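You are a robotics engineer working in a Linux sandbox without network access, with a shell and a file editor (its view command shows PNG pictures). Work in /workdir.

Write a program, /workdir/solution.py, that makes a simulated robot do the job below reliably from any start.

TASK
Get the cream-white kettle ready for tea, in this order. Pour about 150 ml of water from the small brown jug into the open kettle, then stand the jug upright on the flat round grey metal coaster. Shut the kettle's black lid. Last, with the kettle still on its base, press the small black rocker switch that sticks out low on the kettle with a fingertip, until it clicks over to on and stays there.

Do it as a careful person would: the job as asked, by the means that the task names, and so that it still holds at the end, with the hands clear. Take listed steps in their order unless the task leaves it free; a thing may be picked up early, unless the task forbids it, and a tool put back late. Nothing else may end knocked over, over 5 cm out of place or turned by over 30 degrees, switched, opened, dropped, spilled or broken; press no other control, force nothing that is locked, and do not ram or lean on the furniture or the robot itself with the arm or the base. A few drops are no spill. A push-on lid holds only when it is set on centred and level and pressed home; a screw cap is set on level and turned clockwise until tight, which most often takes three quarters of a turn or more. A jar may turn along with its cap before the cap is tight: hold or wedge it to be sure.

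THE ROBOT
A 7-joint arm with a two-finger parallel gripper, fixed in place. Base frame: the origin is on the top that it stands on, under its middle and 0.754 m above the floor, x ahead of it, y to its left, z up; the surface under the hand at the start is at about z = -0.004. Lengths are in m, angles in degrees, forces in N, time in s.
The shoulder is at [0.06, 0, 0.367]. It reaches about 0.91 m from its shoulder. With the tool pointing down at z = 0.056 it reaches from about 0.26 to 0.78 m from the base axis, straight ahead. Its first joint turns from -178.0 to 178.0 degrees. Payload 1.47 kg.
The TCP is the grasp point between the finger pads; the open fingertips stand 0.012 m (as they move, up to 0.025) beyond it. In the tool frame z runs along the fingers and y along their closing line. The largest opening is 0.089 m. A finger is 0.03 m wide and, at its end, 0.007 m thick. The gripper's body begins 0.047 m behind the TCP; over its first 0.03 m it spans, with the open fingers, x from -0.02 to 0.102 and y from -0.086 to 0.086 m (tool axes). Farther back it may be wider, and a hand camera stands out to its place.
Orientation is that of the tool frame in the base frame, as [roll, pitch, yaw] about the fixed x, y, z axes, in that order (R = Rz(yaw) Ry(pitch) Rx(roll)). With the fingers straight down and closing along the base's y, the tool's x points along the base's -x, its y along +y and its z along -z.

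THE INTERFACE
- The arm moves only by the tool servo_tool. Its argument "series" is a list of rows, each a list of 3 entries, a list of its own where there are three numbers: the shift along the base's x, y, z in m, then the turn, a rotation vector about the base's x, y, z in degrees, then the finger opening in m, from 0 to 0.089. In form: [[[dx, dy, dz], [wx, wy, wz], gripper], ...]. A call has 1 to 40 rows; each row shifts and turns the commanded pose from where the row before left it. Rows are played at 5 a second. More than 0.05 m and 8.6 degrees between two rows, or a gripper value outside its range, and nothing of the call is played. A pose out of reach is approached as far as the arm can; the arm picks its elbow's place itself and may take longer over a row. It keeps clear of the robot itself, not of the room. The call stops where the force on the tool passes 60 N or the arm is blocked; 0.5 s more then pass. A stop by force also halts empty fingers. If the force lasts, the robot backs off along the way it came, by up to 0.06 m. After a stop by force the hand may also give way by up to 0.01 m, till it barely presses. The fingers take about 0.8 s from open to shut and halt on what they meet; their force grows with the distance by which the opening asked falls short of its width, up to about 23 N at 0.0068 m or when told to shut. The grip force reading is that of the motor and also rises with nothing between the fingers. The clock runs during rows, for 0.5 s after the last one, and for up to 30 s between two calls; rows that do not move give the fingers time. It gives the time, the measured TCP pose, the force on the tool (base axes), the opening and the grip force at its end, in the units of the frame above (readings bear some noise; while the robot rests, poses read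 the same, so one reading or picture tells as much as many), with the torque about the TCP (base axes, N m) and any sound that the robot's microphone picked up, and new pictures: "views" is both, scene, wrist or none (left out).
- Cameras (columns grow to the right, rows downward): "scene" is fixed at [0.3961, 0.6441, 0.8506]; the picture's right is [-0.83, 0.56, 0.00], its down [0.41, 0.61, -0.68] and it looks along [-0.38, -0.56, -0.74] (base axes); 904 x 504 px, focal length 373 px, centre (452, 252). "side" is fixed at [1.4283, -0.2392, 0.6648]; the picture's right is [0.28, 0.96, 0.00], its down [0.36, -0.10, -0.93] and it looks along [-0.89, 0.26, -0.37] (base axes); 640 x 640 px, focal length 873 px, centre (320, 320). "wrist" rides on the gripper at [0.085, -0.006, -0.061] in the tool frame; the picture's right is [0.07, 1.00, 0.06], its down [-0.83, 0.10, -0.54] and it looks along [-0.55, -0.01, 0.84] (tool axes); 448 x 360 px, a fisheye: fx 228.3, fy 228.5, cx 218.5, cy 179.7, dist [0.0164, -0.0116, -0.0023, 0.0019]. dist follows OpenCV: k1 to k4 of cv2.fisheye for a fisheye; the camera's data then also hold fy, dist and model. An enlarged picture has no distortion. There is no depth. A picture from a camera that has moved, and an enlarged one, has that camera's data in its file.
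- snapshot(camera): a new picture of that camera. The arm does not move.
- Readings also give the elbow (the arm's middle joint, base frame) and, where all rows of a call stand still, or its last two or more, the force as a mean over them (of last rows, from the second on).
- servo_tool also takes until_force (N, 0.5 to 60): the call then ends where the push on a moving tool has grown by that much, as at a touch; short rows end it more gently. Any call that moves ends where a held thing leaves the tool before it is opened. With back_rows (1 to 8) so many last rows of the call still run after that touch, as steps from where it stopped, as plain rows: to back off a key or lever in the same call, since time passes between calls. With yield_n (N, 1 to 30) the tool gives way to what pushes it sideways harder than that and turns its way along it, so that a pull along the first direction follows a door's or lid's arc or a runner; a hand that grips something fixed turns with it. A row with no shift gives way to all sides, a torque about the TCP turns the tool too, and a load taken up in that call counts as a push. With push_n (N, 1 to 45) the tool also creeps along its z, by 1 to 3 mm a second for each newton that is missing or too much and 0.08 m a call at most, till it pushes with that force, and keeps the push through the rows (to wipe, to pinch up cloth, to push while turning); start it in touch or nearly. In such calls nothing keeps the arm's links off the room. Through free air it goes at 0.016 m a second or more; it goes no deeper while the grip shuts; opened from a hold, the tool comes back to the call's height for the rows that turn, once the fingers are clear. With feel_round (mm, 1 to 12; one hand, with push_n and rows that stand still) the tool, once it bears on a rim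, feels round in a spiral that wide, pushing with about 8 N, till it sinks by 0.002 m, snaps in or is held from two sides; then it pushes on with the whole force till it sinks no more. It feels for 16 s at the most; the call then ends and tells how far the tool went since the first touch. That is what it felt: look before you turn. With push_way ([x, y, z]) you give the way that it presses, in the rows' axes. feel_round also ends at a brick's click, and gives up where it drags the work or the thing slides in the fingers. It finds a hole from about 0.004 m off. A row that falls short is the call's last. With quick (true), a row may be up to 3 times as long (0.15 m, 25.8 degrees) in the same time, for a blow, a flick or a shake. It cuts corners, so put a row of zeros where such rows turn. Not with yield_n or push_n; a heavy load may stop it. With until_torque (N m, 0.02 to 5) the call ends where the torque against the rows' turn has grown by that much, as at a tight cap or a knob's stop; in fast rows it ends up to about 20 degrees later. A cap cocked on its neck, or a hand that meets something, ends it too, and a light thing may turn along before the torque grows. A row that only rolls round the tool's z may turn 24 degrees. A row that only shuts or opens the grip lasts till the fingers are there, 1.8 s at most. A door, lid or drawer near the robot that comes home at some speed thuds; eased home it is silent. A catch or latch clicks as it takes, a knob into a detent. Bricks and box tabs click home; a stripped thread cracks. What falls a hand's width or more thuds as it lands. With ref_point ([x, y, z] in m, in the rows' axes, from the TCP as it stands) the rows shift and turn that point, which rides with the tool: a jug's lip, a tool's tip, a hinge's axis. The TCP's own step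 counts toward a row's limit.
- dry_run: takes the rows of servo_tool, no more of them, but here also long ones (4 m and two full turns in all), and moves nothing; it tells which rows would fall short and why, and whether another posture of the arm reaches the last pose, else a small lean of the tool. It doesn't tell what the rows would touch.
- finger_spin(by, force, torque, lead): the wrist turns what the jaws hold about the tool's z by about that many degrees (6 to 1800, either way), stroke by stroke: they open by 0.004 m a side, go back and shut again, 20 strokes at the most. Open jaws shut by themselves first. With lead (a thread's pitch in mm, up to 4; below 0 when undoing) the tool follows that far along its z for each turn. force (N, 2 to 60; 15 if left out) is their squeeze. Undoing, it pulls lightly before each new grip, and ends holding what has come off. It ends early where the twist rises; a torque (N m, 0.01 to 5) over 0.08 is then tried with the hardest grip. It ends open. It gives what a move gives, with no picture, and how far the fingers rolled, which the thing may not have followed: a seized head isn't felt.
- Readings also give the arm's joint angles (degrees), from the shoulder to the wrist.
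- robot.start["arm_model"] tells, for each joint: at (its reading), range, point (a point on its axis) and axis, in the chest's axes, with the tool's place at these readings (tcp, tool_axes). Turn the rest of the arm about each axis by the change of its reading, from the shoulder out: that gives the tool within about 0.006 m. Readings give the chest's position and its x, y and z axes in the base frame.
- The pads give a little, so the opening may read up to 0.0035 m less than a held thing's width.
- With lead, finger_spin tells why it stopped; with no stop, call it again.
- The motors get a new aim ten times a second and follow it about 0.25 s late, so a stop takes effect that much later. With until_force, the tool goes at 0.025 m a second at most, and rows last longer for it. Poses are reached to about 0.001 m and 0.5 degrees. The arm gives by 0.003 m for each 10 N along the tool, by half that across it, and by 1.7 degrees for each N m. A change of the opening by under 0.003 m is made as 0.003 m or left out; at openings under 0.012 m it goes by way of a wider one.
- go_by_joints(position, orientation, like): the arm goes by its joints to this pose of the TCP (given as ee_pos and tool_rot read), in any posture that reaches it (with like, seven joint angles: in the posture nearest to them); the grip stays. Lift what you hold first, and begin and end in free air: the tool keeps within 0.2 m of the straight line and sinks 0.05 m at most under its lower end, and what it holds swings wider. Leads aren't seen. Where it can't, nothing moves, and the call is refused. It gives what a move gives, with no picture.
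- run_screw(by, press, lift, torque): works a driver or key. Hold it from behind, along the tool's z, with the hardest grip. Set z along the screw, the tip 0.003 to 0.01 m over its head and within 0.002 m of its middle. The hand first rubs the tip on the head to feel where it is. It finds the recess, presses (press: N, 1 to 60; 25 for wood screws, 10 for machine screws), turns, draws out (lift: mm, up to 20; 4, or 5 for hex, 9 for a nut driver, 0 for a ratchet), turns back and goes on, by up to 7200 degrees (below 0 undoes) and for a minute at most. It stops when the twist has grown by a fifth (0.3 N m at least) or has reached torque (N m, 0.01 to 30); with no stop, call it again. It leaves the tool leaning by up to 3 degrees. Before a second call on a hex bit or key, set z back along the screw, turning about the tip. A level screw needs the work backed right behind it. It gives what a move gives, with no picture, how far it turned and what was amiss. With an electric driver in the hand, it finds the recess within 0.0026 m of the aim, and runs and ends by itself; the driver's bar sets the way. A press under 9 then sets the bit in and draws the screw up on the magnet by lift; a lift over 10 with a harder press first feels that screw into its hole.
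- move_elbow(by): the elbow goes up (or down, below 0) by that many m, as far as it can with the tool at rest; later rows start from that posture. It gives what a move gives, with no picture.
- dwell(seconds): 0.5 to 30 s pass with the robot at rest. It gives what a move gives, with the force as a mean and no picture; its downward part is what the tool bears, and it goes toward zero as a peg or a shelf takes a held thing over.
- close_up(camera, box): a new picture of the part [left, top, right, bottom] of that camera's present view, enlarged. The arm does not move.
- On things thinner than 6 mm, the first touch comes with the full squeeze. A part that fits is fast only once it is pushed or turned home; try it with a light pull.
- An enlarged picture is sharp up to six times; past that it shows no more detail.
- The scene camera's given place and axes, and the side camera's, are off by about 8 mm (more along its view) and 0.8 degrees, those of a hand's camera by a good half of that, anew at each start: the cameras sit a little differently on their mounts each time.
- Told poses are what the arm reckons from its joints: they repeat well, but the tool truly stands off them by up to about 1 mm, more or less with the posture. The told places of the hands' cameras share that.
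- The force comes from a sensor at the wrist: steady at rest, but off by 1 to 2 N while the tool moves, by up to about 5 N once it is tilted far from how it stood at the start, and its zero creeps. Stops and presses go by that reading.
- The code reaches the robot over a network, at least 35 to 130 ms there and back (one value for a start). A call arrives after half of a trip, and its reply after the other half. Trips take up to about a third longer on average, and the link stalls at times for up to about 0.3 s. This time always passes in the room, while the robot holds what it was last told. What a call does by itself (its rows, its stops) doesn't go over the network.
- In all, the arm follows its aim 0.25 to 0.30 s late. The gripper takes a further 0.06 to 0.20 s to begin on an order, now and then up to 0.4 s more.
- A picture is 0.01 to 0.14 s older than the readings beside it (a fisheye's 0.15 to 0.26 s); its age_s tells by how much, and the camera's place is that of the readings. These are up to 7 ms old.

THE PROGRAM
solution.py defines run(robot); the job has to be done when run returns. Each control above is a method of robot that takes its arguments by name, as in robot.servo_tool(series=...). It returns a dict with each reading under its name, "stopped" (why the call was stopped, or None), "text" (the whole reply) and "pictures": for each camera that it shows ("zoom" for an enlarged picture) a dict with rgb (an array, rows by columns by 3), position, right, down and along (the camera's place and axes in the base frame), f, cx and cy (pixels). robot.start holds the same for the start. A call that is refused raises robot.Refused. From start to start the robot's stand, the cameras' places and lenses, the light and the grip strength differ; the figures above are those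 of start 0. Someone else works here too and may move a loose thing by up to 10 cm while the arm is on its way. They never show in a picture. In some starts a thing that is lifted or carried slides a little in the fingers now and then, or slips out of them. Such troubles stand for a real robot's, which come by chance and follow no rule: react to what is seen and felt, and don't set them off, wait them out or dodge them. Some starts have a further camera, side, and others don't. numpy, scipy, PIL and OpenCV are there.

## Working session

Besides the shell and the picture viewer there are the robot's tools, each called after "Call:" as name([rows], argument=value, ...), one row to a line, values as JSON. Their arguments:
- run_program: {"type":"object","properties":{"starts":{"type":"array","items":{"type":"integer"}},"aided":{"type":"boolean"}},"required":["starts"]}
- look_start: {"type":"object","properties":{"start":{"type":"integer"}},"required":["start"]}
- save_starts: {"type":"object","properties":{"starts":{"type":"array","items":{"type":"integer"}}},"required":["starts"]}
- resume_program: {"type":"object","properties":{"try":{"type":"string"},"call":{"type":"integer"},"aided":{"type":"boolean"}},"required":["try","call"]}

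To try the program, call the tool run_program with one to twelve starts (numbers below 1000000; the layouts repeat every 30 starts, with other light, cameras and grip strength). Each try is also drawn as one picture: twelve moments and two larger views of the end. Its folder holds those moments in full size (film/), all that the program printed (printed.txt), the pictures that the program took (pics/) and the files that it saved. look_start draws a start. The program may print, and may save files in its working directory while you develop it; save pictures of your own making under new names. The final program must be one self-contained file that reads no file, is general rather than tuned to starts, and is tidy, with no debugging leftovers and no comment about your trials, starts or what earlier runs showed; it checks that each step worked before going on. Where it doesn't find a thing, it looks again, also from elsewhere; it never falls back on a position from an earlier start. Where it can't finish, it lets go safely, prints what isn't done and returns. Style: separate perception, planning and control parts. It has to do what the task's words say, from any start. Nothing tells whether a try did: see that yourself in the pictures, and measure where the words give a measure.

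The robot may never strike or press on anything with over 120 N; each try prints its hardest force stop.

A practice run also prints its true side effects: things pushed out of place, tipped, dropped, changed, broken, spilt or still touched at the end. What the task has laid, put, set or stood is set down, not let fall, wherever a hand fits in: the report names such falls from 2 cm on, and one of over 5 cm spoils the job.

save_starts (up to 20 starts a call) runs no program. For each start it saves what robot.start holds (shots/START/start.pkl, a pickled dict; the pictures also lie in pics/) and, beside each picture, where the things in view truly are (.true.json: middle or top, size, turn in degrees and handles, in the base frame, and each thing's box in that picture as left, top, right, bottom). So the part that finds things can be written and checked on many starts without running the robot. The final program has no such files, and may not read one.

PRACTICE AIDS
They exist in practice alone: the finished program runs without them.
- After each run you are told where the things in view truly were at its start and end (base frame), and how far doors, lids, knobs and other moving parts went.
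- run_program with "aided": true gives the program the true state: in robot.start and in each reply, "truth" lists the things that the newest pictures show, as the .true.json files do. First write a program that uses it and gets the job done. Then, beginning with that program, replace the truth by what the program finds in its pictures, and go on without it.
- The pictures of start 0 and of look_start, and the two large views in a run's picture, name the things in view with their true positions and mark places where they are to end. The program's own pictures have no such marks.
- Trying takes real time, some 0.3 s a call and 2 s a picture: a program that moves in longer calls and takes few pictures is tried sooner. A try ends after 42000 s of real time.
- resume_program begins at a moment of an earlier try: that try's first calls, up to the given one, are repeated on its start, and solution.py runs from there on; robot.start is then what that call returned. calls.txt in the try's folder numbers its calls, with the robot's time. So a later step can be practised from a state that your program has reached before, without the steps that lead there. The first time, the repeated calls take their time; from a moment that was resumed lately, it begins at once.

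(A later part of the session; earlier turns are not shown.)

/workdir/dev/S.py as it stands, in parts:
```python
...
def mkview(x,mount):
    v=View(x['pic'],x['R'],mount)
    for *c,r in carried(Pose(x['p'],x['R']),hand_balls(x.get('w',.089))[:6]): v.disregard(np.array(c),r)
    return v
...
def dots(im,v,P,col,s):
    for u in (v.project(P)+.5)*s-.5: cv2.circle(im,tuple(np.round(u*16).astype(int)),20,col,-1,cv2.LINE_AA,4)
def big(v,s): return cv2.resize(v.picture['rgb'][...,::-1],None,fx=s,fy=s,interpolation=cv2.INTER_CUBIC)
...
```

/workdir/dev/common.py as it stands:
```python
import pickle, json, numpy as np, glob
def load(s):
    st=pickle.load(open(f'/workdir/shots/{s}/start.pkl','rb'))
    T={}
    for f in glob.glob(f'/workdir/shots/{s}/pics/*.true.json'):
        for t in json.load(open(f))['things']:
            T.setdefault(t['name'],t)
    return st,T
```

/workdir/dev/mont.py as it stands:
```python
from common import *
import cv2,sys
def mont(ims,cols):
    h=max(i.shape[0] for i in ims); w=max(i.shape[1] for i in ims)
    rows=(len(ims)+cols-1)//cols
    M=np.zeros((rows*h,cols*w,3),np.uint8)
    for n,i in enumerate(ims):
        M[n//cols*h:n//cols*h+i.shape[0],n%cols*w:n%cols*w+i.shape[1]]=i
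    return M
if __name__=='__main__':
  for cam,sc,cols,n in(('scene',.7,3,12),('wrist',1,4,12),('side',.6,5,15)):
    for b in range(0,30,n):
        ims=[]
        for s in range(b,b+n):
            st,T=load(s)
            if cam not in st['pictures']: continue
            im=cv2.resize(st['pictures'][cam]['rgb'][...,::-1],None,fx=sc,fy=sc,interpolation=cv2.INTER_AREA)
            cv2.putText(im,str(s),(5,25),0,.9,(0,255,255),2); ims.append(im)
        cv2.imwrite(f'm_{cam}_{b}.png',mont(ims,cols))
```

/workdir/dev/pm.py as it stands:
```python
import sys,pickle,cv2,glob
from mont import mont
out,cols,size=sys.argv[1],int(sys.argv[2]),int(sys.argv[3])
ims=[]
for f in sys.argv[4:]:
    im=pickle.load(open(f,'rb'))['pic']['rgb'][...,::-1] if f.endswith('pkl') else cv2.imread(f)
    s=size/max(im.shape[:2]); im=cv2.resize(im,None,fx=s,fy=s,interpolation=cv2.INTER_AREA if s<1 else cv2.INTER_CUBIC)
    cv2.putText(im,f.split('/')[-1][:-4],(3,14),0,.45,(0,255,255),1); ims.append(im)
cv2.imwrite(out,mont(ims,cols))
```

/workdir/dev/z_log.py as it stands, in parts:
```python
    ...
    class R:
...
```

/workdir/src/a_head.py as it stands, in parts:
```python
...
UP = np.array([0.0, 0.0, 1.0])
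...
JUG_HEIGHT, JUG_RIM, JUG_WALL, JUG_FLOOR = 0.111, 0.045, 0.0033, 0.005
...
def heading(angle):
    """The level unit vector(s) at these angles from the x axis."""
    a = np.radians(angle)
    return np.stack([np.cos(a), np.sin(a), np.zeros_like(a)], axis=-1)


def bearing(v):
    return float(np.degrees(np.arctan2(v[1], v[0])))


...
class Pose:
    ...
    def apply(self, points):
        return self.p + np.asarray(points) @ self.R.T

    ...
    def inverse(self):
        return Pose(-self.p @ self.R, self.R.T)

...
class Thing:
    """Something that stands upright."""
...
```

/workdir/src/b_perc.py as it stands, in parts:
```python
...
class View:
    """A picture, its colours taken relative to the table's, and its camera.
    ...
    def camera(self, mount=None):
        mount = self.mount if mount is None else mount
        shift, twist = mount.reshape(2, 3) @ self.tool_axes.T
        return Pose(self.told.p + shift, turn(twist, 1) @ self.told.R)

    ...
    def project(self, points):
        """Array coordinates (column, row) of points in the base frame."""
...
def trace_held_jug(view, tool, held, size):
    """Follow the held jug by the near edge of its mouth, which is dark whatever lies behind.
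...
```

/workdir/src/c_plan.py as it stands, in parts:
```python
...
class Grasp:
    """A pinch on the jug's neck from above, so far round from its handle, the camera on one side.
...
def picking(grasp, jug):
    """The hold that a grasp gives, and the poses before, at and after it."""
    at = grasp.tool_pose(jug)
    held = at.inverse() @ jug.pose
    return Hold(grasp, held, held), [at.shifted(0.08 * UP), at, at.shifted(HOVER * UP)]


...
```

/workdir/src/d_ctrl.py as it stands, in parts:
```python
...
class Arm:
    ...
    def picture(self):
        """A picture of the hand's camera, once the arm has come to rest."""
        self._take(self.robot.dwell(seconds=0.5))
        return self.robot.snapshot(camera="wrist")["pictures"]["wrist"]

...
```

Call:
run_program(starts=[41,43,45,47,49,51,53,56,58,61,63,66])

```text
start 41: the program ran to its end; ended at 167 s after 106 calls; force stops 0; side effects: none; picture: runs/012_start41/film.png
truly, at the start (base frame, m): stoneware jug middle [0.328, -0.004, 0.055], turned -144.0 degrees; kettle middle [0.24, -0.224, 0.114], turned -139.0 degrees; coaster middle [0.481, -0.118, 0.001], turned -119.0 degrees; kettle lid middle [0.223, -0.238, 0.272], turned to 81.7 degrees (shut 0.0, open 82.0); kettle switch middle [0.159, -0.168, 0.037], turned to 0.0 degrees (shut 0.0, open 14.0); vinegar bottle cap middle [0.431, -0.514, 0.193], turned -153.0 degrees; mint cordial bottle cap middle [0.336, -0.649, 0.228], turned -113.0 degrees
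truly, at the end (base frame, m): stoneware jug middle [0.468, -0.129, 0.058], turned -143.0 degrees; kettle middle [0.24, -0.224, 0.114], turned -139.0 degrees; coaster middle [0.481, -0.118, 0.001], turned -119.0 degrees; kettle lid middle [0.261, -0.206, 0.214], turned to -0.0 degrees (shut 0.0, open 82.0); kettle switch middle [0.16, -0.168, 0.028], turned to 14.0 degrees (shut 0.0, open 14.0); kettle base middle [0.261, -0.198, 0.011], turned -137.0 degrees; kettle base cord middle [0.239, -0.329, 0.009]; kettle base plug middle [0.146, -0.404, 0.02], turned -148.0 degrees
truly, parts that move: kettle lid turns from 0 (shut) to 82 (open) degrees: 81.7 at the start, -0 to 81.7 on the way, -0 at the end; kettle switch turns from 0 (shut) to 14 (open) degrees: 0 at the start, 0 to 14 on the way, 14 at the end
Poured about 167 ml.
All done.

start 43: the program ran to its end; ended at 150 s after 102 calls; force stops 0; side effects: none; picture: runs/012_start43/film.png
truly, at the start (base frame, m): stoneware jug middle [0.387, -0.324, 0.047], turned 131.0 degrees; kettle middle [0.169, -0.236, 0.105], turned 135.0 degrees; coaster middle [0.296, -0.499, -0.007], turned 150.0 degrees; kettle lid middle [0.153, -0.221, 0.263], turned to 81.8 degrees (shut 0.0, open 82.0); kettle switch middle [0.22, -0.15, 0.029], turned to 0.0 degrees (shut 0.0, open 14.0)
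truly, at the end (base frame, m): stoneware jug middle [0.285, -0.486, 0.05], turned 133.0 degrees; kettle middle [0.169, -0.236, 0.105], turned 135.0 degrees; coaster middle [0.296, -0.499, -0.007], turned 150.0 degrees; kettle lid middle [0.188, -0.256, 0.206], turned to -0.0 degrees (shut 0.0, open 82.0); kettle switch middle [0.22, -0.152, 0.02], turned to 14.0 degrees (shut 0.0, open 14.0); kettle base middle [0.193, -0.263, 0.003], turned 141.0 degrees; kettle base cord middle [0.058, -0.265, 0.001]; kettle base plug middle [-0.025, -0.196, 0.012], turned 141.0 degrees; vinegar bottle cap middle [-0.132, -0.403, 0.185], turned 149.0 degrees
truly, parts that move: kettle lid turns from 0 (shut) to 82 (open) degrees: 81.8 at the start, -0 to 81.8 on the way, -0 at the end; kettle switch turns from 0 (shut) to 14 (open) degrees: 0 at the start, 0 to 14 on the way, 14 at the end
Poured about 159 ml.
All done.

start 45: the program ran to its end; ended at 142 s after 98 calls; force stops 0; side effects: none; picture: runs/012_start45/film.png
truly, at the start (base frame, m): stoneware jug middle [0.537, 0.272, 0.049], turned 174.0 degrees; kettle middle [0.311, 0.16, 0.107], turned 178.0 degrees; coaster middle [0.587, 0.064, -0.004], turned 168.0 degrees; kettle lid middle [0.29, 0.16, 0.266], turned to 81.8 degrees (shut 0.0, open 82.0); kettle switch middle [0.29, 0.258, 0.031], turned to 0.0 degrees (shut 0.0, open 14.0); vinegar bottle cap middle [0.21, -0.147, 0.187], turned 134.0 degrees; mint cordial bottle cap middle [0.131, -0.267, 0.222], turned 158.0 degrees; vinegar bottle middle [0.21, -0.147, 0.093], turned 134.0 degrees
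truly, at the end (base frame, m): stoneware jug middle [0.571, 0.065, 0.053], turned 174.0 degrees; kettle middle [0.312, 0.16, 0.107], turned 178.0 degrees; coaster middle [0.587, 0.064, -0.005], turned 168.0 degrees; kettle lid middle [0.339, 0.159, 0.208], turned to -0.0 degrees (shut 0.0, open 82.0); kettle switch middle [0.291, 0.257, 0.022], turned to 14.0 degrees (shut 0.0, open 14.0); kettle base middle [0.345, 0.164, 0.005], turned -179.0 degrees; kettle base cord middle [0.247, 0.087, 0.003]; kettle base plug middle [0.128, 0.108, 0.015], turned 161.0 degrees; vinegar bottle cap middle [0.21, -0.147, 0.187], turned 134.0 degrees; vinegar bottle middle [0.21, -0.147, 0.093], turned 134.0 degrees
truly, parts that move: kettle lid turns from 0 (shut) to 82 (open) degrees: 81.8 at the start, -0 to 81.8 on the way, -0 at the end; kettle switch turns from 0 (shut) to 14 (open) degrees: 0 at the start, 0 to 14 on the way, 14 at the end
Poured about 159 ml.
All done.

start 47: the program ran to its end; ended at 137 s after 97 calls; force stops 0; side effects: none; picture: runs/012_start47/film.png
truly, at the start (base frame, m): stoneware jug middle [0.584, 0.146, 0.055], turned -173.0 degrees; kettle middle [0.354, 0.075, 0.113], turned -179.0 degrees; coaster middle [0.6, -0.002, 0.001], turned 167.0 degrees; kettle lid middle [0.333, 0.074, 0.272], turned to 81.8 degrees (shut 0.0, open 82.0); kettle switch middle [0.329, 0.172, 0.037], turned to 0.0 degrees (shut 0.0, open 14.0)
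truly, at the end (base frame, m): stoneware jug middle [0.585, -0.005, 0.059], turned -171.0 degrees; kettle middle [0.354, 0.075, 0.113], turned -179.0 degrees; coaster middle [0.6, -0.002, 0.001], turned 167.0 degrees; kettle lid middle [0.382, 0.075, 0.214], turned to -0.0 degrees (shut 0.0, open 82.0); kettle switch middle [0.33, 0.171, 0.028], turned to 14.0 degrees (shut 0.0, open 14.0); kettle base middle [0.382, 0.072, 0.011], turned -175.0 degrees; kettle base plug middle [0.226, -0.009, 0.021], turned -152.0 degrees; kettle base cord middle [0.299, -0.009, 0.007]; vinegar bottle cap middle [0.264, -0.251, 0.193], turned -161.0 degrees
truly, parts that move: kettle lid turns from 0 (shut) to 82 (open) degrees: 81.8 at the start, -0 to 81.8 on the way, -0 at the end; kettle switch turns from 0 (shut) to 14 (open) degrees: 0 at the start, 0 to 14 on the way, 14 at the end
Poured about 170 ml.
All done.

start 49: the program ran to its end; ended at 153 s after 104 calls; force stops 0; side effects: none; picture: runs/012_start49/film.png
truly, at the start (base frame, m): stoneware jug middle [0.341, 0.037, 0.051], turned -139.0 degrees; kettle middle [0.261, -0.205, 0.109], turned -130.0 degrees; coaster middle [0.505, -0.112, -0.003], turned -132.0 degrees; kettle lid middle [0.247, -0.221, 0.268], turned to 81.8 degrees (shut 0.0, open 82.0); kettle switch middle [0.171, -0.161, 0.033], turned to 0.0 degrees (shut 0.0, open 14.0)
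truly, at the end (base frame, m): stoneware jug middle [0.493, -0.124, 0.055], turned -138.0 degrees; kettle middle [0.261, -0.205, 0.109], turned -130.0 degrees; coaster middle [0.505, -0.112, -0.003], turned -132.0 degrees; kettle lid middle [0.279, -0.183, 0.21], turned to -0.0 degrees (shut 0.0, open 82.0); kettle switch middle [0.172, -0.162, 0.024], turned to 14.0 degrees (shut 0.0, open 14.0); kettle base middle [0.276, -0.178, 0.007], turned -134.0 degrees; kettle base plug middle [0.196, -0.355, 0.017], turned -131.0 degrees; kettle base cord middle [0.269, -0.298, 0.005]; vinegar bottle cap middle [0.396, -0.499, 0.189], turned -128.0 degrees; vinegar bottle middle [0.396, -0.499, 0.094], turned -128.0 degrees
truly, parts that move: kettle lid turns from 0 (shut) to 82 (open) degrees: 81.8 at the start, -0 to 81.8 on the way, -0 at the end; kettle switch turns from 0 (shut) to 14 (open) degrees: 0 at the start, 0 to 14 on the way, 14 at the end
Poured about 166 ml.
All done.

start 51: the program ran to its end; ended at 143 s after 100 calls; force stops 0; side effects: none; picture: runs/012_start51/film.png
truly, at the start (base frame, m): stoneware jug middle [0.482, -0.108, 0.046], turned 162.0 degrees; kettle middle [0.25, -0.195, 0.104], turned 173.0 degrees; coaster middle [0.514, -0.334, -0.008], turned -179.0 degrees; kettle lid middle [0.229, -0.193, 0.262], turned to 81.8 degrees (shut 0.0, open 82.0); kettle switch middle [0.238, -0.096, 0.028], turned to 0.0 degrees (shut 0.0, open 14.0)
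truly, at the end (base frame, m): stoneware jug middle [0.503, -0.322, 0.049], turned 133.0 degrees; kettle middle [0.25, -0.195, 0.104], turned 173.0 degrees; coaster middle [0.515, -0.334, -0.008], turned -179.0 degrees; kettle lid middle [0.278, -0.199, 0.205], turned to -0.0 degrees (shut 0.0, open 82.0); kettle switch middle [0.239, -0.097, 0.019], turned to 14.0 degrees (shut 0.0, open 14.0); kettle base middle [0.286, -0.198, 0.002], turned 175.0 degrees; kettle base plug middle [0.126, -0.243, 0.012], turned -174.0 degrees; kettle base cord middle [0.198, -0.264, 0.0]
truly, parts that move: kettle lid turns from 0 (shut) to 82 (open) degrees: 81.8 at the start, -0 to 81.8 on the way, -0 at the end; kettle switch turns from 0 (shut) to 14 (open) degrees: 0 at the start, 0 to 14 on the way, 14 at the end
Poured about 168 ml.
All done.

start 53: the program ran to its end; ended at 133 s after 98 calls; force stops 0; side effects: none; picture: runs/012_start53/film.png
truly, at the start (base frame, m): stoneware jug middle [0.608, 0.202, 0.051], turned 162.0 degrees; kettle middle [0.365, 0.12, 0.11], turned 177.0 degrees; coaster middle [0.581, -0.011, -0.003], turned -173.0 degrees; kettle lid middle [0.342, 0.121, 0.268], turned to 81.8 degrees (shut 0.0, open 82.0); kettle switch middle [0.347, 0.218, 0.033], turned to 0.0 degrees (shut 0.0, open 14.0)
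truly, at the end (base frame, m): stoneware jug middle [0.565, -0.006, 0.055], turned 162.0 degrees; kettle middle [0.365, 0.12, 0.109], turned 177.0 degrees; coaster middle [0.581, -0.011, -0.003], turned -173.0 degrees; kettle lid middle [0.393, 0.118, 0.21], turned to -0.0 degrees (shut 0.0, open 82.0); kettle switch middle [0.347, 0.217, 0.024], turned to 14.0 degrees (shut 0.0, open 14.0); kettle base middle [0.391, 0.12, 0.007], turned 178.0 degrees; kettle base cord middle [0.287, 0.047, 0.005]; kettle base plug middle [0.168, 0.072, 0.017], turned 159.0 degrees
truly, parts that move: kettle lid turns from 0 (shut) to 82 (open) degrees: 81.8 at the start, -0 to 81.9 on the way, -0 at the end; kettle switch turns from 0 (shut) to 14 (open) degrees: 0 at the start, 0 to 14 on the way, 14 at the end
Poured about 155 ml.
All done.

start 56: the program ran to its end; ended at 161 s after 101 calls; force stops 0; side effects: none; picture: runs/012_start56/film.png
truly, at the start (base frame, m): stoneware jug middle [0.335, 0.032, 0.055], turned -150.0 degrees; kettle middle [0.241, -0.198, 0.113], turned -136.0 degrees; coaster middle [0.49, -0.101, 0.001], turned -123.0 degrees; kettle lid middle [0.226, -0.213, 0.272], turned to 81.8 degrees (shut 0.0, open 82.0); kettle switch middle [0.157, -0.144, 0.037], turned to 0.0 degrees (shut 0.0, open 14.0)
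truly, at the end (base frame, m): stoneware jug middle [0.474, -0.1, 0.059], turned 177.0 degrees; kettle middle [0.242, -0.198, 0.113], turned -136.0 degrees; coaster middle [0.49, -0.101, 0.001], turned -123.0 degrees; kettle lid middle [0.262, -0.179, 0.214], turned to -0.0 degrees (shut 0.0, open 82.0); kettle switch middle [0.159, -0.145, 0.028], turned to 14.0 degrees (shut 0.0, open 14.0); kettle base middle [0.265, -0.173, 0.011], turned -135.0 degrees; kettle base cord middle [0.265, -0.334, 0.009]; kettle base plug middle [0.225, -0.425, 0.021], turned -106.0 degrees; vinegar bottle cap middle [0.368, -0.528, 0.193], turned 148.0 degrees; vinegar bottle middle [0.368, -0.528, 0.098], turned 148.0 degrees
truly, parts that move: kettle lid turns from 0 (shut) to 82 (open) degrees: 81.8 at the start, -0 to 81.8 on the way, -0 at the end; kettle switch turns from 0 (shut) to 14 (open) degrees: 0 at the start, 0 to 14 on the way, 14 at the end
Poured about 160 ml.
All done.

start 58: the program ran to its end; ended at 153 s after 108 calls; force stops 0; side effects: none; picture: runs/012_start58/film.png
truly, at the start (base frame, m): stoneware jug middle [0.458, -0.16, 0.048], turned 166.0 degrees; kettle middle [0.239, -0.214, 0.107], turned -180.0 degrees; coaster middle [0.488, -0.334, -0.005], turned 155.0 degrees; kettle lid middle [0.217, -0.214, 0.265], turned to 82.0 degrees (shut 0.0, open 82.0); kettle switch middle [0.214, -0.118, 0.031], turned to 0.0 degrees (shut 0.0, open 14.0); vinegar bottle cap middle [0.086, -0.493, 0.186], turned -174.0 degrees
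truly, at the end (base frame, m): stoneware jug middle [0.475, -0.329, 0.052], turned 165.0 degrees; kettle middle [0.239, -0.214, 0.107], turned -180.0 degrees; coaster middle [0.488, -0.334, -0.005], turned 155.0 degrees; kettle lid middle [0.267, -0.214, 0.208], turned to -0.0 degrees (shut 0.0, open 82.0); kettle switch middle [0.215, -0.118, 0.021], turned to 14.0 degrees (shut 0.0, open 14.0); kettle base middle [0.271, -0.208, 0.004], turned 174.0 degrees; kettle base cord middle [0.146, -0.304, 0.003]; kettle base plug middle [0.042, -0.326, 0.014], turned -165.0 degrees; vinegar bottle cap middle [0.086, -0.493, 0.186], turned -174.0 degrees
truly, parts that move: kettle lid turns from 0 (shut) to 82 (open) degrees: 82 at the start, -0 to 82 on the way, -0 at the end; kettle switch turns from 0 (shut) to 14 (open) degrees: 0 at the start, 0 to 14 on the way, 14 at the end
Poured about 159 ml.
All done.

start 61: the program ran to its end; ended at 144 s after 104 calls; force stops 0; side effects: none; picture: runs/012_start61/film.png
truly, at the start (base frame, m): stoneware jug middle [0.245, -0.433, 0.052], turned 117.0 degrees; kettle middle [0.038, -0.317, 0.111], turned 134.0 degrees; coaster middle [0.095, -0.588, -0.001], turned 122.0 degrees; kettle lid middle [0.023, -0.302, 0.269], turned to 81.8 degrees (shut 0.0, open 82.0); kettle switch middle [0.091, -0.233, 0.035], turned to 0.0 degrees (shut 0.0, open 14.0)
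truly, at the end (base frame, m): stoneware jug middle [0.098, -0.573, 0.056], turned 83.0 degrees; kettle middle [0.038, -0.317, 0.111], turned 134.0 degrees; coaster middle [0.095, -0.588, -0.001], turned 122.0 degrees; kettle lid middle [0.057, -0.338, 0.212], turned to -0.0 degrees (shut 0.0, open 82.0); kettle switch middle [0.091, -0.234, 0.026], turned to 14.0 degrees (shut 0.0, open 14.0); kettle base middle [0.065, -0.339, 0.009], turned 132.0 degrees; kettle base cord middle [-0.061, -0.315, 0.007]; kettle base plug middle [-0.128, -0.218, 0.018], turned 119.0 degrees
truly, parts that move: kettle lid turns from 0 (shut) to 82 (open) degrees: 81.8 at the start, -0 to 81.8 on the way, -0 at the end; kettle switch turns from 0 (shut) to 14 (open) degrees: 0 at the start, 0 to 14 on the way, 14 at the end
Poured about 164 ml.
All done.

start 63: the program ran to its end; ended at 154 s after 105 calls; force stops 0; side effects: none; picture: runs/012_start63/film.png
truly, at the start (base frame, m): stoneware jug middle [0.259, -0.44, 0.053], turned 149.0 degrees; kettle middle [0.056, -0.339, 0.112], turned 129.0 degrees; coaster middle [0.154, -0.607, 0.0], turned 127.0 degrees; kettle lid middle [0.041, -0.322, 0.27], turned to 82.0 degrees (shut 0.0, open 82.0); kettle switch middle [0.116, -0.26, 0.036], turned to 0.0 degrees (shut 0.0, open 14.0)
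truly, at the end (base frame, m): stoneware jug middle [0.14, -0.6, 0.057], turned 147.0 degrees; kettle middle [0.055, -0.339, 0.112], turned 129.0 degrees; coaster middle [0.154, -0.607, 0.0], turned 127.0 degrees; kettle lid middle [0.073, -0.361, 0.213], turned to -0.0 degrees (shut 0.0, open 82.0); kettle switch middle [0.114, -0.26, 0.027], turned to 14.0 degrees (shut 0.0, open 14.0); kettle base middle [0.073, -0.358, 0.01], turned 134.0 degrees; kettle base cord middle [-0.039, -0.343, 0.008]; kettle base plug middle [-0.089, -0.259, 0.019], turned 127.0 degrees; vinegar bottle cap middle [-0.255, -0.448, 0.192], turned 87.0 degrees
truly, parts that move: kettle lid turns from 0 (shut) to 82 (open) degrees: 82 at the start, -0 to 82 on the way, -0 at the end; kettle switch turns from 0 (shut) to 14 (open) degrees: 0 at the start, 0 to 14 on the way, 14 at the end
Poured about 167 ml.
All done.

start 66: the program ran to its end; ended at 136 s after 98 calls; force stops 0; side effects: none; picture: runs/012_start66/film.png
truly, at the start (base frame, m): stoneware jug middle [0.549, 0.104, 0.046], turned 171.0 degrees; kettle middle [0.337, 0.058, 0.104], turned 177.0 degrees; coaster middle [0.556, -0.063, -0.008], turned 158.0 degrees; kettle lid middle [0.316, 0.059, 0.263], turned to 81.8 degrees (shut 0.0, open 82.0); kettle switch middle [0.318, 0.156, 0.028], turned to 0.0 degrees (shut 0.0, open 14.0)
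truly, at the end (base frame, m): stoneware jug middle [0.539, -0.06, 0.05], turned 172.0 degrees; kettle middle [0.337, 0.058, 0.104], turned 177.0 degrees; coaster middle [0.556, -0.063, -0.008], turned 158.0 degrees; kettle lid middle [0.365, 0.056, 0.205], turned to -0.0 degrees (shut 0.0, open 82.0); kettle switch middle [0.319, 0.155, 0.019], turned to 14.0 degrees (shut 0.0, open 14.0); kettle base middle [0.365, 0.054, 0.002], turned 176.0 degrees; kettle base plug middle [0.169, 0.021, 0.012], turned 163.0 degrees; kettle base cord middle [0.269, -0.01, 0.0]; vinegar bottle cap middle [0.23, -0.246, 0.184], turned 117.0 degrees; vinegar bottle middle [0.23, -0.246, 0.089], turned 117.0 degrees
truly, parts that move: kettle lid turns from 0 (shut) to 82 (open) degrees: 81.8 at the start, -0 to 81.8 on the way, -0 at the end; kettle switch turns from 0 (shut) to 14 (open) degrees: 0 at the start, 0 to 14 on the way, 14 at the end
Poured about 168 ml.
All done.
```

```bash
cd /workdir/dev; python3 wt.py '../runs/012*'; cd ..; for d in runs/012*; do echo "${d: -2} $(grep -E 'water_in_jug|tilt_that' $d/dev.txt | awk '{printf "%.1f ",$3}') lv $(grep water_level $d/dev.txt | awk '{printf "%.1f%s",$3*1000,(NR%3?" ":" | ")}') $(grep -E 'base_shows|coaster_shows' $d/dev.txt | awk '{printf "%s ",$4}') kl $(grep kettle_lik $d/dev.txt | awk '{printf "%.2f ",$3}') fk $(grep -m1 find_kettles $d/dev.txt | sed 's/.*\[//;s/\].*//') co $(grep sight_coaster $d/dev.txt | awk '{printf "%s ",$4}') rim $(grep sight_jug $d/dev.txt | awk '{print $4}' | sort -n | head -1)"; done;  for d in runs/012*; do echo -n "${d: -2}"; grep -E "fit_held_jug" $d/dev.txt | sed 's/.*fit_held_jug \[ *[-0-9.]* *[-0-9.]* *\([-0-9.]*\) *\] lean \([-0-9.]*\) \[\([0-9.]*\).*/ z\1 l\2 s\3|/' | tr -s ' \n' '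 '; echo; done; grep -hE "dry|REFUSED|TROUBLE| False" runs/012*/dev.txt | cut -c1-200
```

```text
../runs/012_start41 [4, 5] [102.] [125.] [ 0.15 -0.07]
../runs/012_start43 [4, 5] [146.] [141.] [-0.05  0.  ]
../runs/012_start45 [4, 5] [136.] [149.] [ 0.11 -0.02]
../runs/012_start47 [4, 5] [144.] [167.] [-0.04 -0.27]
../runs/012_start49 [4, 5] [191.] [200.] [0.14 0.05]
../runs/012_start51 [4, 5] [143.] [169.] [ 0.02 -0.23]
../runs/012_start53 [4, 5] [155.] [138.] [0.18 0.35]
../runs/012_start56 [4, 5] [170.] [161.] [-0.38 -0.28]
../runs/012_start58 [4, 5] [189.] [191.] [0.04 0.01]
../runs/012_start61 [4, 5] [169.] [205.] [-0.03 -0.38]
../runs/012_start63 [4, 5] [166.] [180.] [-0.03 -0.17]
../runs/012_start66 [4, 5] [178.] [201.] [ 0.04 -0.18]
[157.53482841 168.92169351] [6.93647335 7.49228835]
41 238.4 77.8 71.4  lv 47.8 48.0 47.8 | 20.8 20.8 20.5 |  [1.0] [0.933,  kl 0.52 0.52 0.47 0.47 0.89  fk 0.79, 0.96, 1.02, 1.69 co 0.96 0.93  rim 0.74
43 264.2 73.7 105.5  lv 53.7 54.5 53.0 | 27.2 27.2 27.0 |  [0.9] [0.8,  kl 0.61 0.61 0.70 0.70 0.74  fk 0.85, 0.88, 0.94, 1.71 co 1.00 1.00  rim 0.68
45 228.3 79.0 69.6  lv 47.0 45.7 48.8 | 20.0 20.0 21.0 |  [0.8] [0.8,  kl 0.79 0.79 0.83 0.83 0.76  fk 0.85, 0.88, 1.07, 1.71 co 1.00 1.00  rim 0.65
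47 211.2 82.0 41.3  lv 44.7 44.2 45.0 | 14.5 14.5 14.8 |  [0.867] [0.8,  kl 0.84 0.84 0.85 0.85 0.67  fk 0.83, 0.98, 1.13, 1.77 co 1.00 1.00  rim 0.71
49 237.9 77.6 72.0  lv 48.7 48.2 48.8 | 21.0 20.5 20.8 |  [1.0] [1.0,  kl 0.68 0.68 0.72 0.72 0.67  fk 0.97, 0.98, 1.13, 1.61 co 1.00 1.00  rim 0.75
51 223.9 79.8 55.6  lv 46.2 47.5 46.0 | 17.8 18.0 17.3 |  [0.7] [0.7,  kl 0.69 0.69 0.82 0.82 0.73  fk 0.65, 0.74, 0.84, 1.67 co 1.00 1.00  rim 0.62
53 245.7 76.3 90.9  lv 50.5 49.5 51.2 | 24.3 24.3 24.5 |  [1.0] [0.833,  kl 0.84 0.84 0.87 0.87 0.73  fk 0.72, 0.91, 0.95, 1.7 co 1.00 1.00  rim 0.62
56 230.5 78.9 70.2  lv 47.3 45.7 47.8 | 20.8 20.3 20.8 |  [0.9] [0.667,  kl 0.80 0.80 0.79 0.79 0.69  fk 0.77, 0.79, 1.03, 1.7 co 1.00 1.00  rim 0.69
58 253.8 75.1 94.6  lv 51.7 53.5 51.0 | 25.0 25.3 24.8 |  [1.0] [1.0,  kl 0.64 0.64 0.80 0.80 0.59  fk 0.66, 0.79, 0.85, 1.6 co 1.00 1.00  rim 0.74
61 249.9 75.8 85.5  lv 51.0 51.5 50.0 | 23.5 23.5 23.3 |  [0.667] [0.833,  kl 0.88 0.88 0.88 0.88 0.66  fk 0.97, 1.0, 1.06, 1.76 co 1.00 1.00  rim 0.68
63 239.5 77.3 72.3  lv 49.0 49.5 48.8 | 20.8 21.0 20.8 |  [1.0] [0.9,  kl 0.78 0.78 0.82 0.82 0.53  fk 0.79, 1.03, 1.1, 1.48 co 0.99 1.00  rim 0.69
66 225.2 79.5 57.5  lv 46.5 47.5 46.2 | 18.3 17.8 18.0 |  [1.0] [0.833,  kl 0.72 0.72 0.80 0.80 0.65  fk 0.99, 1.05, 1.32, 1.63 co 1.00 1.00  rim 0.68
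41 z74.2 l-6.0 s0.9| z74.5 l-6.0 s0.9| z74.6 l-5.9 s0.717| z74.3 l-6.3 s0.883| z74.2 l-6.2 s0.683| z74.7 l-6.0 s0.9| 
43 z74.9 l-6.1 s1.0| z75.4 l-5.9 s1.0| z75. l-6.0 s0.917| z74.4 l-6.4 s1.0| z74.8 l-6.0 s0.867| z75.6 l-5.7 s0.983| 
45 z74.6 l-6.2 s1.0| z74.9 l-5.8 s1.0| z75.1 l-6.1 s1.0| z75.2 l-6.1 s1.0| z75.1 l-6.0 s0.933| z74.8 l-6.2 s1.0| 
47 z75.6 l-5.9 s1.0| z75.8 l-5.8 s1.0| z75.7 l-5.7 s1.0| z75.7 l-6.0 s1.0| z76. l-5.7 s1.0| z75.7 l-5.8 s1.0| 
49 z76.5 l-5.4 s1.0| z76.5 l-5.6 s1.0| z76.8 l-5.3 s0.967| z76.6 l-5.6 s0.833| z76.8 l-5.4 s0.95| z76.4 l-5.5 s0.967| 
51 z75. l-5.9 s0.967| z75.1 l-6.0 s1.0| z74.5 l-6.1 s0.95| z75.1 l-6.3 s0.95| z74.4 l-6.3 s0.933| z74.6 l-6.2 s1.0| 
53 z75.4 l-6.1 s0.983| z75.5 l-6.0 s1.0| z75.7 l-5.9 s1.0| z75.1 l-6.0 s0.95| z75.6 l-6.0 s0.967| z75.6 l-5.9 s1.0| 
56 z74.2 l-6.8 s0.883| z79.3 l-5.2 s1.0| z80. l-5.1 s1.0| z80. l-4.9 s0.983| z79.8 l-5.0 s0.983| z79.1 l-5.4 s0.983| 
58 z75.4 l-5.5 s1.0| z75.1 l-5.6 s1.0| z75.3 l-5.4 s0.967| z75.6 l-5.5 s0.783| z79. l-4.4 s0.983| z79.1 l-4.5 s0.983| 
61 z75. l-6.2 s1.0| z80.4 l-4.2 s1.0| z93.1 l0.4 s0.2| z93.1 l-0.1 s0.967| z93.4 l0.2 s0.9| z113.3 l8.5 s0.233| 
63 z75.8 l-5.9 s1.0| z75.4 l-5.9 s1.0| z75.6 l-6.0 s1.0| z75.8 l-5.7 s0.967| z76. l-5.8 s1.0| z77.3 l-5.4 s1.0| 
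66 z74.9 l-6.4 s1.0| z75.1 l-6.3 s1.0| z74.9 l-6.3 s1.0| z74.4 l-6.5 s1.0| z74.6 l-6.2 s0.983| z74.6 l-6.7 s1.0| 
 122.7 REFUSED go_by_joints it found no way there; nothing moved
```

View /workdir/runs/012_start51/film.png

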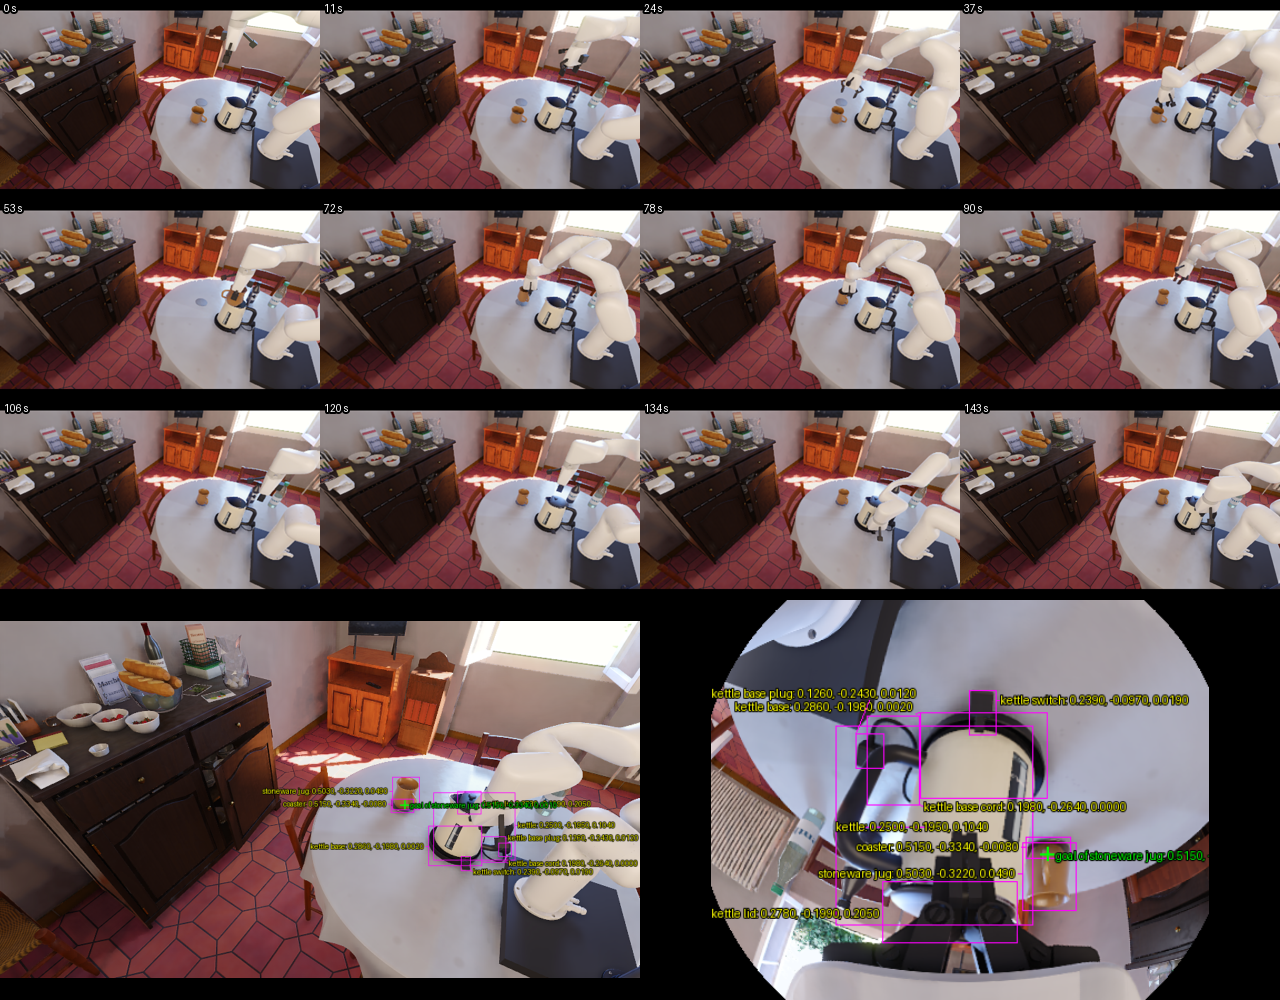

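```bash
cd /workdir/runs && ls 012_start41/*.pkl | tr '\n' ' '; python3 ../dev/pm.py ../dev/v.png 3 640 012_start41/01_study_kettle.pkl 012_start41/16_study_kettle.pkl 012_start41/11_check_hold.pkl 012_start61/09_check_hold.pkl 012_start51/09_check_hold.pkl 012_start61/12_check_hold.pkl 012_start56/12_check_hold.pkl 012_start51/12_check_hold.pkl 012_start43/01_study_kettle.pkl
```

```text
012_start41/00_find.pkl 012_start41/01_study_kettle.pkl 012_start41/02_find_coaster.pkl 012_start41/03_study_jug.pkl 012_start41/04_study_jug.pkl 012_start41/05_study_jug.pkl 012_start41/06_pick_up_jug.pkl 012_start41/07_pick_up_jug.pkl 012_start41/08_check_hold.pkl 012_start41/09_check_hold.pkl 012_start41/10_check_hold.pkl 012_start41/11_check_hold.pkl 012_start41/12_check_hold.pkl 012_start41/13_study_jug.pkl 012_start41/14_study_jug.pkl 012_start41/15_study_jug.pkl 012_start41/16_study_kettle.pkl 012_start41/17_press_switch.pkl 
```

View /workdir/dev/v.png

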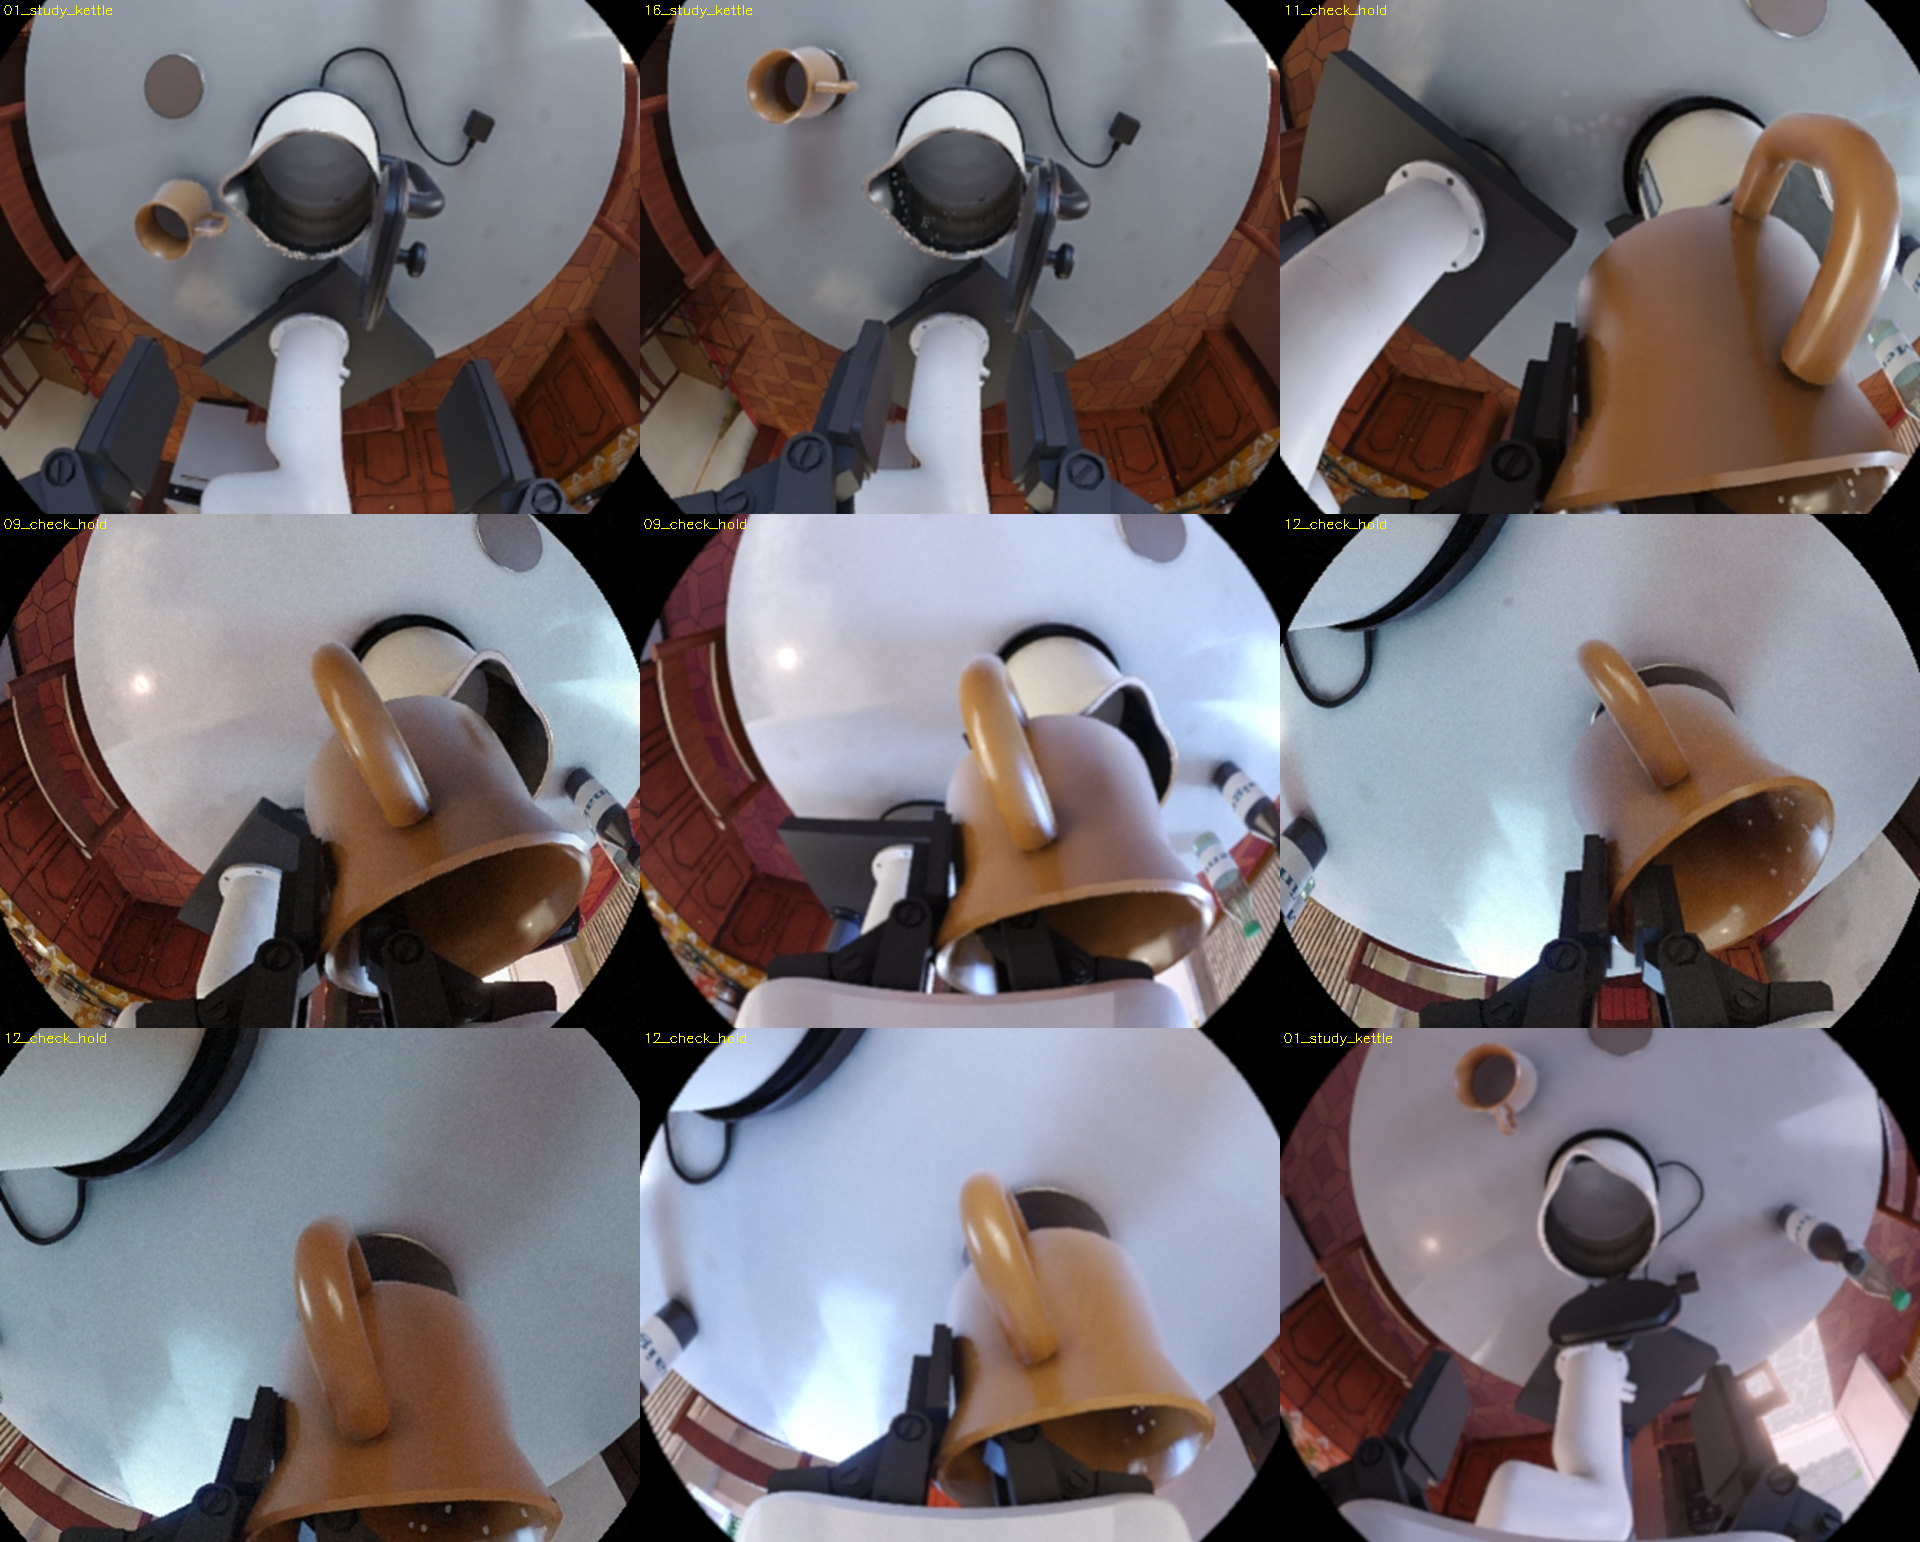

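```bash
cd /workdir/dev && cat > q9.py <<'E'
from S import *
out=[]
for f in sorted(glob.glob('../shots/*/start.pkl'))+sorted(glob.glob('../runs/012*/start.pk')):
    st=pickle.load(open(f,'rb')); tool=Pose(np.array(st['ee_pos']),Rotation.from_euler('xyz',st['tool_rot'],degrees=True).as_matrix())
    v=View(st['pictures']['wrist'],tool.R); cam=tool.inverse()@v.camera(); o=[]
    for side in(-1,1):
        held=picking(Grasp(-side*60,side),Thing(np.zeros(3)))[0].pose
        eye=(tool@held).inverse().apply(v.camera().p); sp=heading(bearing(eye)+np.linspace(-50,50,60)); u=v.project((tool@held).apply(sp*(JUG_RIM-JUG_WALL)+JUG_HEIGHT*UP))
        o+=[np.median(u[:,1]),100*np.mean((u[:,1]<352)&(u[:,0]>4)&(u[:,0]<444))]
    out.append((o[0],f.split('/')[-2],np.array(o).round(),cam.p*1e3,np.degrees(np.arcsin(cam.R[:2,2])),v.picture['f']))
out.sort(key=lambda e:e[0])
for e in out[:3]+out[-12:]: print(*e[1:])
print(len(out),np.mean([e[0] for e in out]),np.std([e[0] for e in out]),np.std([e[3] for e in out],0),np.mean([e[3] for e in out],0))
E
python3 q9.py
```

```text
28 [258. 100. 266. 100.] [ 90.5  -2.  -64.5] [-33.7  -2.5] 206.1
38 [258. 100. 259. 100.] [ 90.8  -2.  -65.8] [-35.4  -1.1] 223.2
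13 [259. 100. 277. 100.] [ 91.5  -5.7 -63.8] [-34.8  -3.3] 223.4
24 [292. 100. 290. 100.] [ 89.3   0.4 -61.3] [-31.    2.1] 228.8
10 [297. 100. 318. 100.] [ 88.1  -3.3 -60.1] [-28.9   2.7] 228.9
012_start41 [297. 100. 287. 100.] [ 88.6   1.4 -59.6] [-31.7  -0.4] 226.7
32 [298. 100. 300. 100.] [ 93.9  -1.2 -65.5] [-27.9   2.4] 218.3
4 [299. 100. 278. 100.] [ 84.    3.7 -59.8] [-29.9   3. ] 225.9
14 [299. 100. 284. 100.] [ 97.2   2.3 -66.3] [-29.3  -1.2] 215.4
012_start49 [300. 100. 306. 100.] [ 97.1   0.4 -66.5] [-26.5  -1. ] 224.5
27 [302. 100. 301. 100.] [ 90.9  -0.8 -65.3] [-27.1  -0.1] 223.0
11 [302. 100. 286. 100.] [ 88.8   2.7 -61.3] [-29.4  -3.9] 223.3
33 [306.  90. 319. 100.] [ 89.4  -6.8 -59.8] [-26.2  -2.1] 233.4
20 [315. 100. 295. 100.] [ 92.9   1.7 -60.6] [-29.4  -3.5] 236.4
012_start56 [322. 100. 304. 100.] [ 95.6  -2.5 -65.3] [-26.5   0.1] 227.8
52 281.1883951044348 14.628592486816906 [3.5 3.4 2.3] [ 90.3  -1.7 -62.9]
```

```bash
cd /workdir/dev && grep "Grasp" ../runs/012*/dev.txt | cut -c1-80; cat > q10.py <<'E'
from S import *
ims=[]
for s,n in((41,'07'),(41,'11'),(56,'07'),(58,'10')):
    x=pickle.load(open(glob.glob(f'../runs/012_start{s}/{n}_*.pkl')[0],'rb')); v=mkview(x,x['mount']); tool=Pose(x['p'],x['R'])
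    held=picking(Grasp(60,-1),Thing(np.zeros(3)))[0].pose; h,sh=trace_held_jug(v,tool,held,.993); print(sh,x['mount']*1e3,v.picture['cy'],v.picture['rgb'].shape)
    eye=(tool@h).inverse().apply(v.camera().p); sp=heading(bearing(eye)+np.linspace(-50,50,30)); im=big(v,2)
    P=(tool@h).apply(.993*(sp*(JUG_RIM-JUG_WALL)+JUG_HEIGHT*UP)); dots(im,v,P,(0,255,0),2); ims.append(im); print(np.median(v.project(P)[:,1]))
cv2.imwrite('v.png',np.vstack([np.hstack(ims[:2]),np.hstack(ims[2:])]))
E
python3 q10.py
```

```text
../runs/012_start41/dev.txt:  44.2 travel Grasp(angle=95, side=-1) [] (1.2)
../runs/012_start43/dev.txt:  33.7 travel Grasp(angle=60, side=-1) [] (0.2)
../runs/012_start45/dev.txt:  32.0 travel Grasp(angle=60, side=-1) [] (0.1)
../runs/012_start47/dev.txt:  30.5 travel Grasp(angle=60, side=-1) [] (0.1)
../runs/012_start49/dev.txt:  40.8 travel Grasp(angle=130, side=-1) [] (1.7)
../runs/012_start51/dev.txt:  36.1 travel Grasp(angle=60, side=-1) [] (0.4)
../runs/012_start53/dev.txt:  29.7 travel Grasp(angle=60, side=-1) [] (0.1)
../runs/012_start56/dev.txt:  38.2 travel Grasp(angle=60, side=-1) [] (0.2)
../runs/012_start58/dev.txt:  40.1 travel Grasp(angle=130, side=-1) [] (2.4)
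../runs/012_start61/dev.txt:  31.6 travel Grasp(angle=60, side=-1) [] (0.1)
../runs/012_start63/dev.txt:  41.6 travel Grasp(angle=95, side=-1) [] (1.5)
../runs/012_start66/dev.txt:  29.7 travel Grasp(angle=60, side=-1) [] (0.1)
0.9 [  -6.2   -1.8   12.3  204.6   16.2 -740.6] 180.2 (360, 448, 3)
340.81003337395236
0.7 [  -6.2   -1.8   12.3  204.6   16.2 -740.6] 180.2 (360, 448, 3)
340.6990200615337
0.8833333333333333 [  -1.2    4.9    8.5   25.9 -356.  -327.1] 184.3 (360, 448, 3)
349.2126253357491
0.7833333333333333 [   2.7    3.3   -5.8   59.8  276.3 -444.9] 174.9 (360, 448, 3)
284.46274533462804
```

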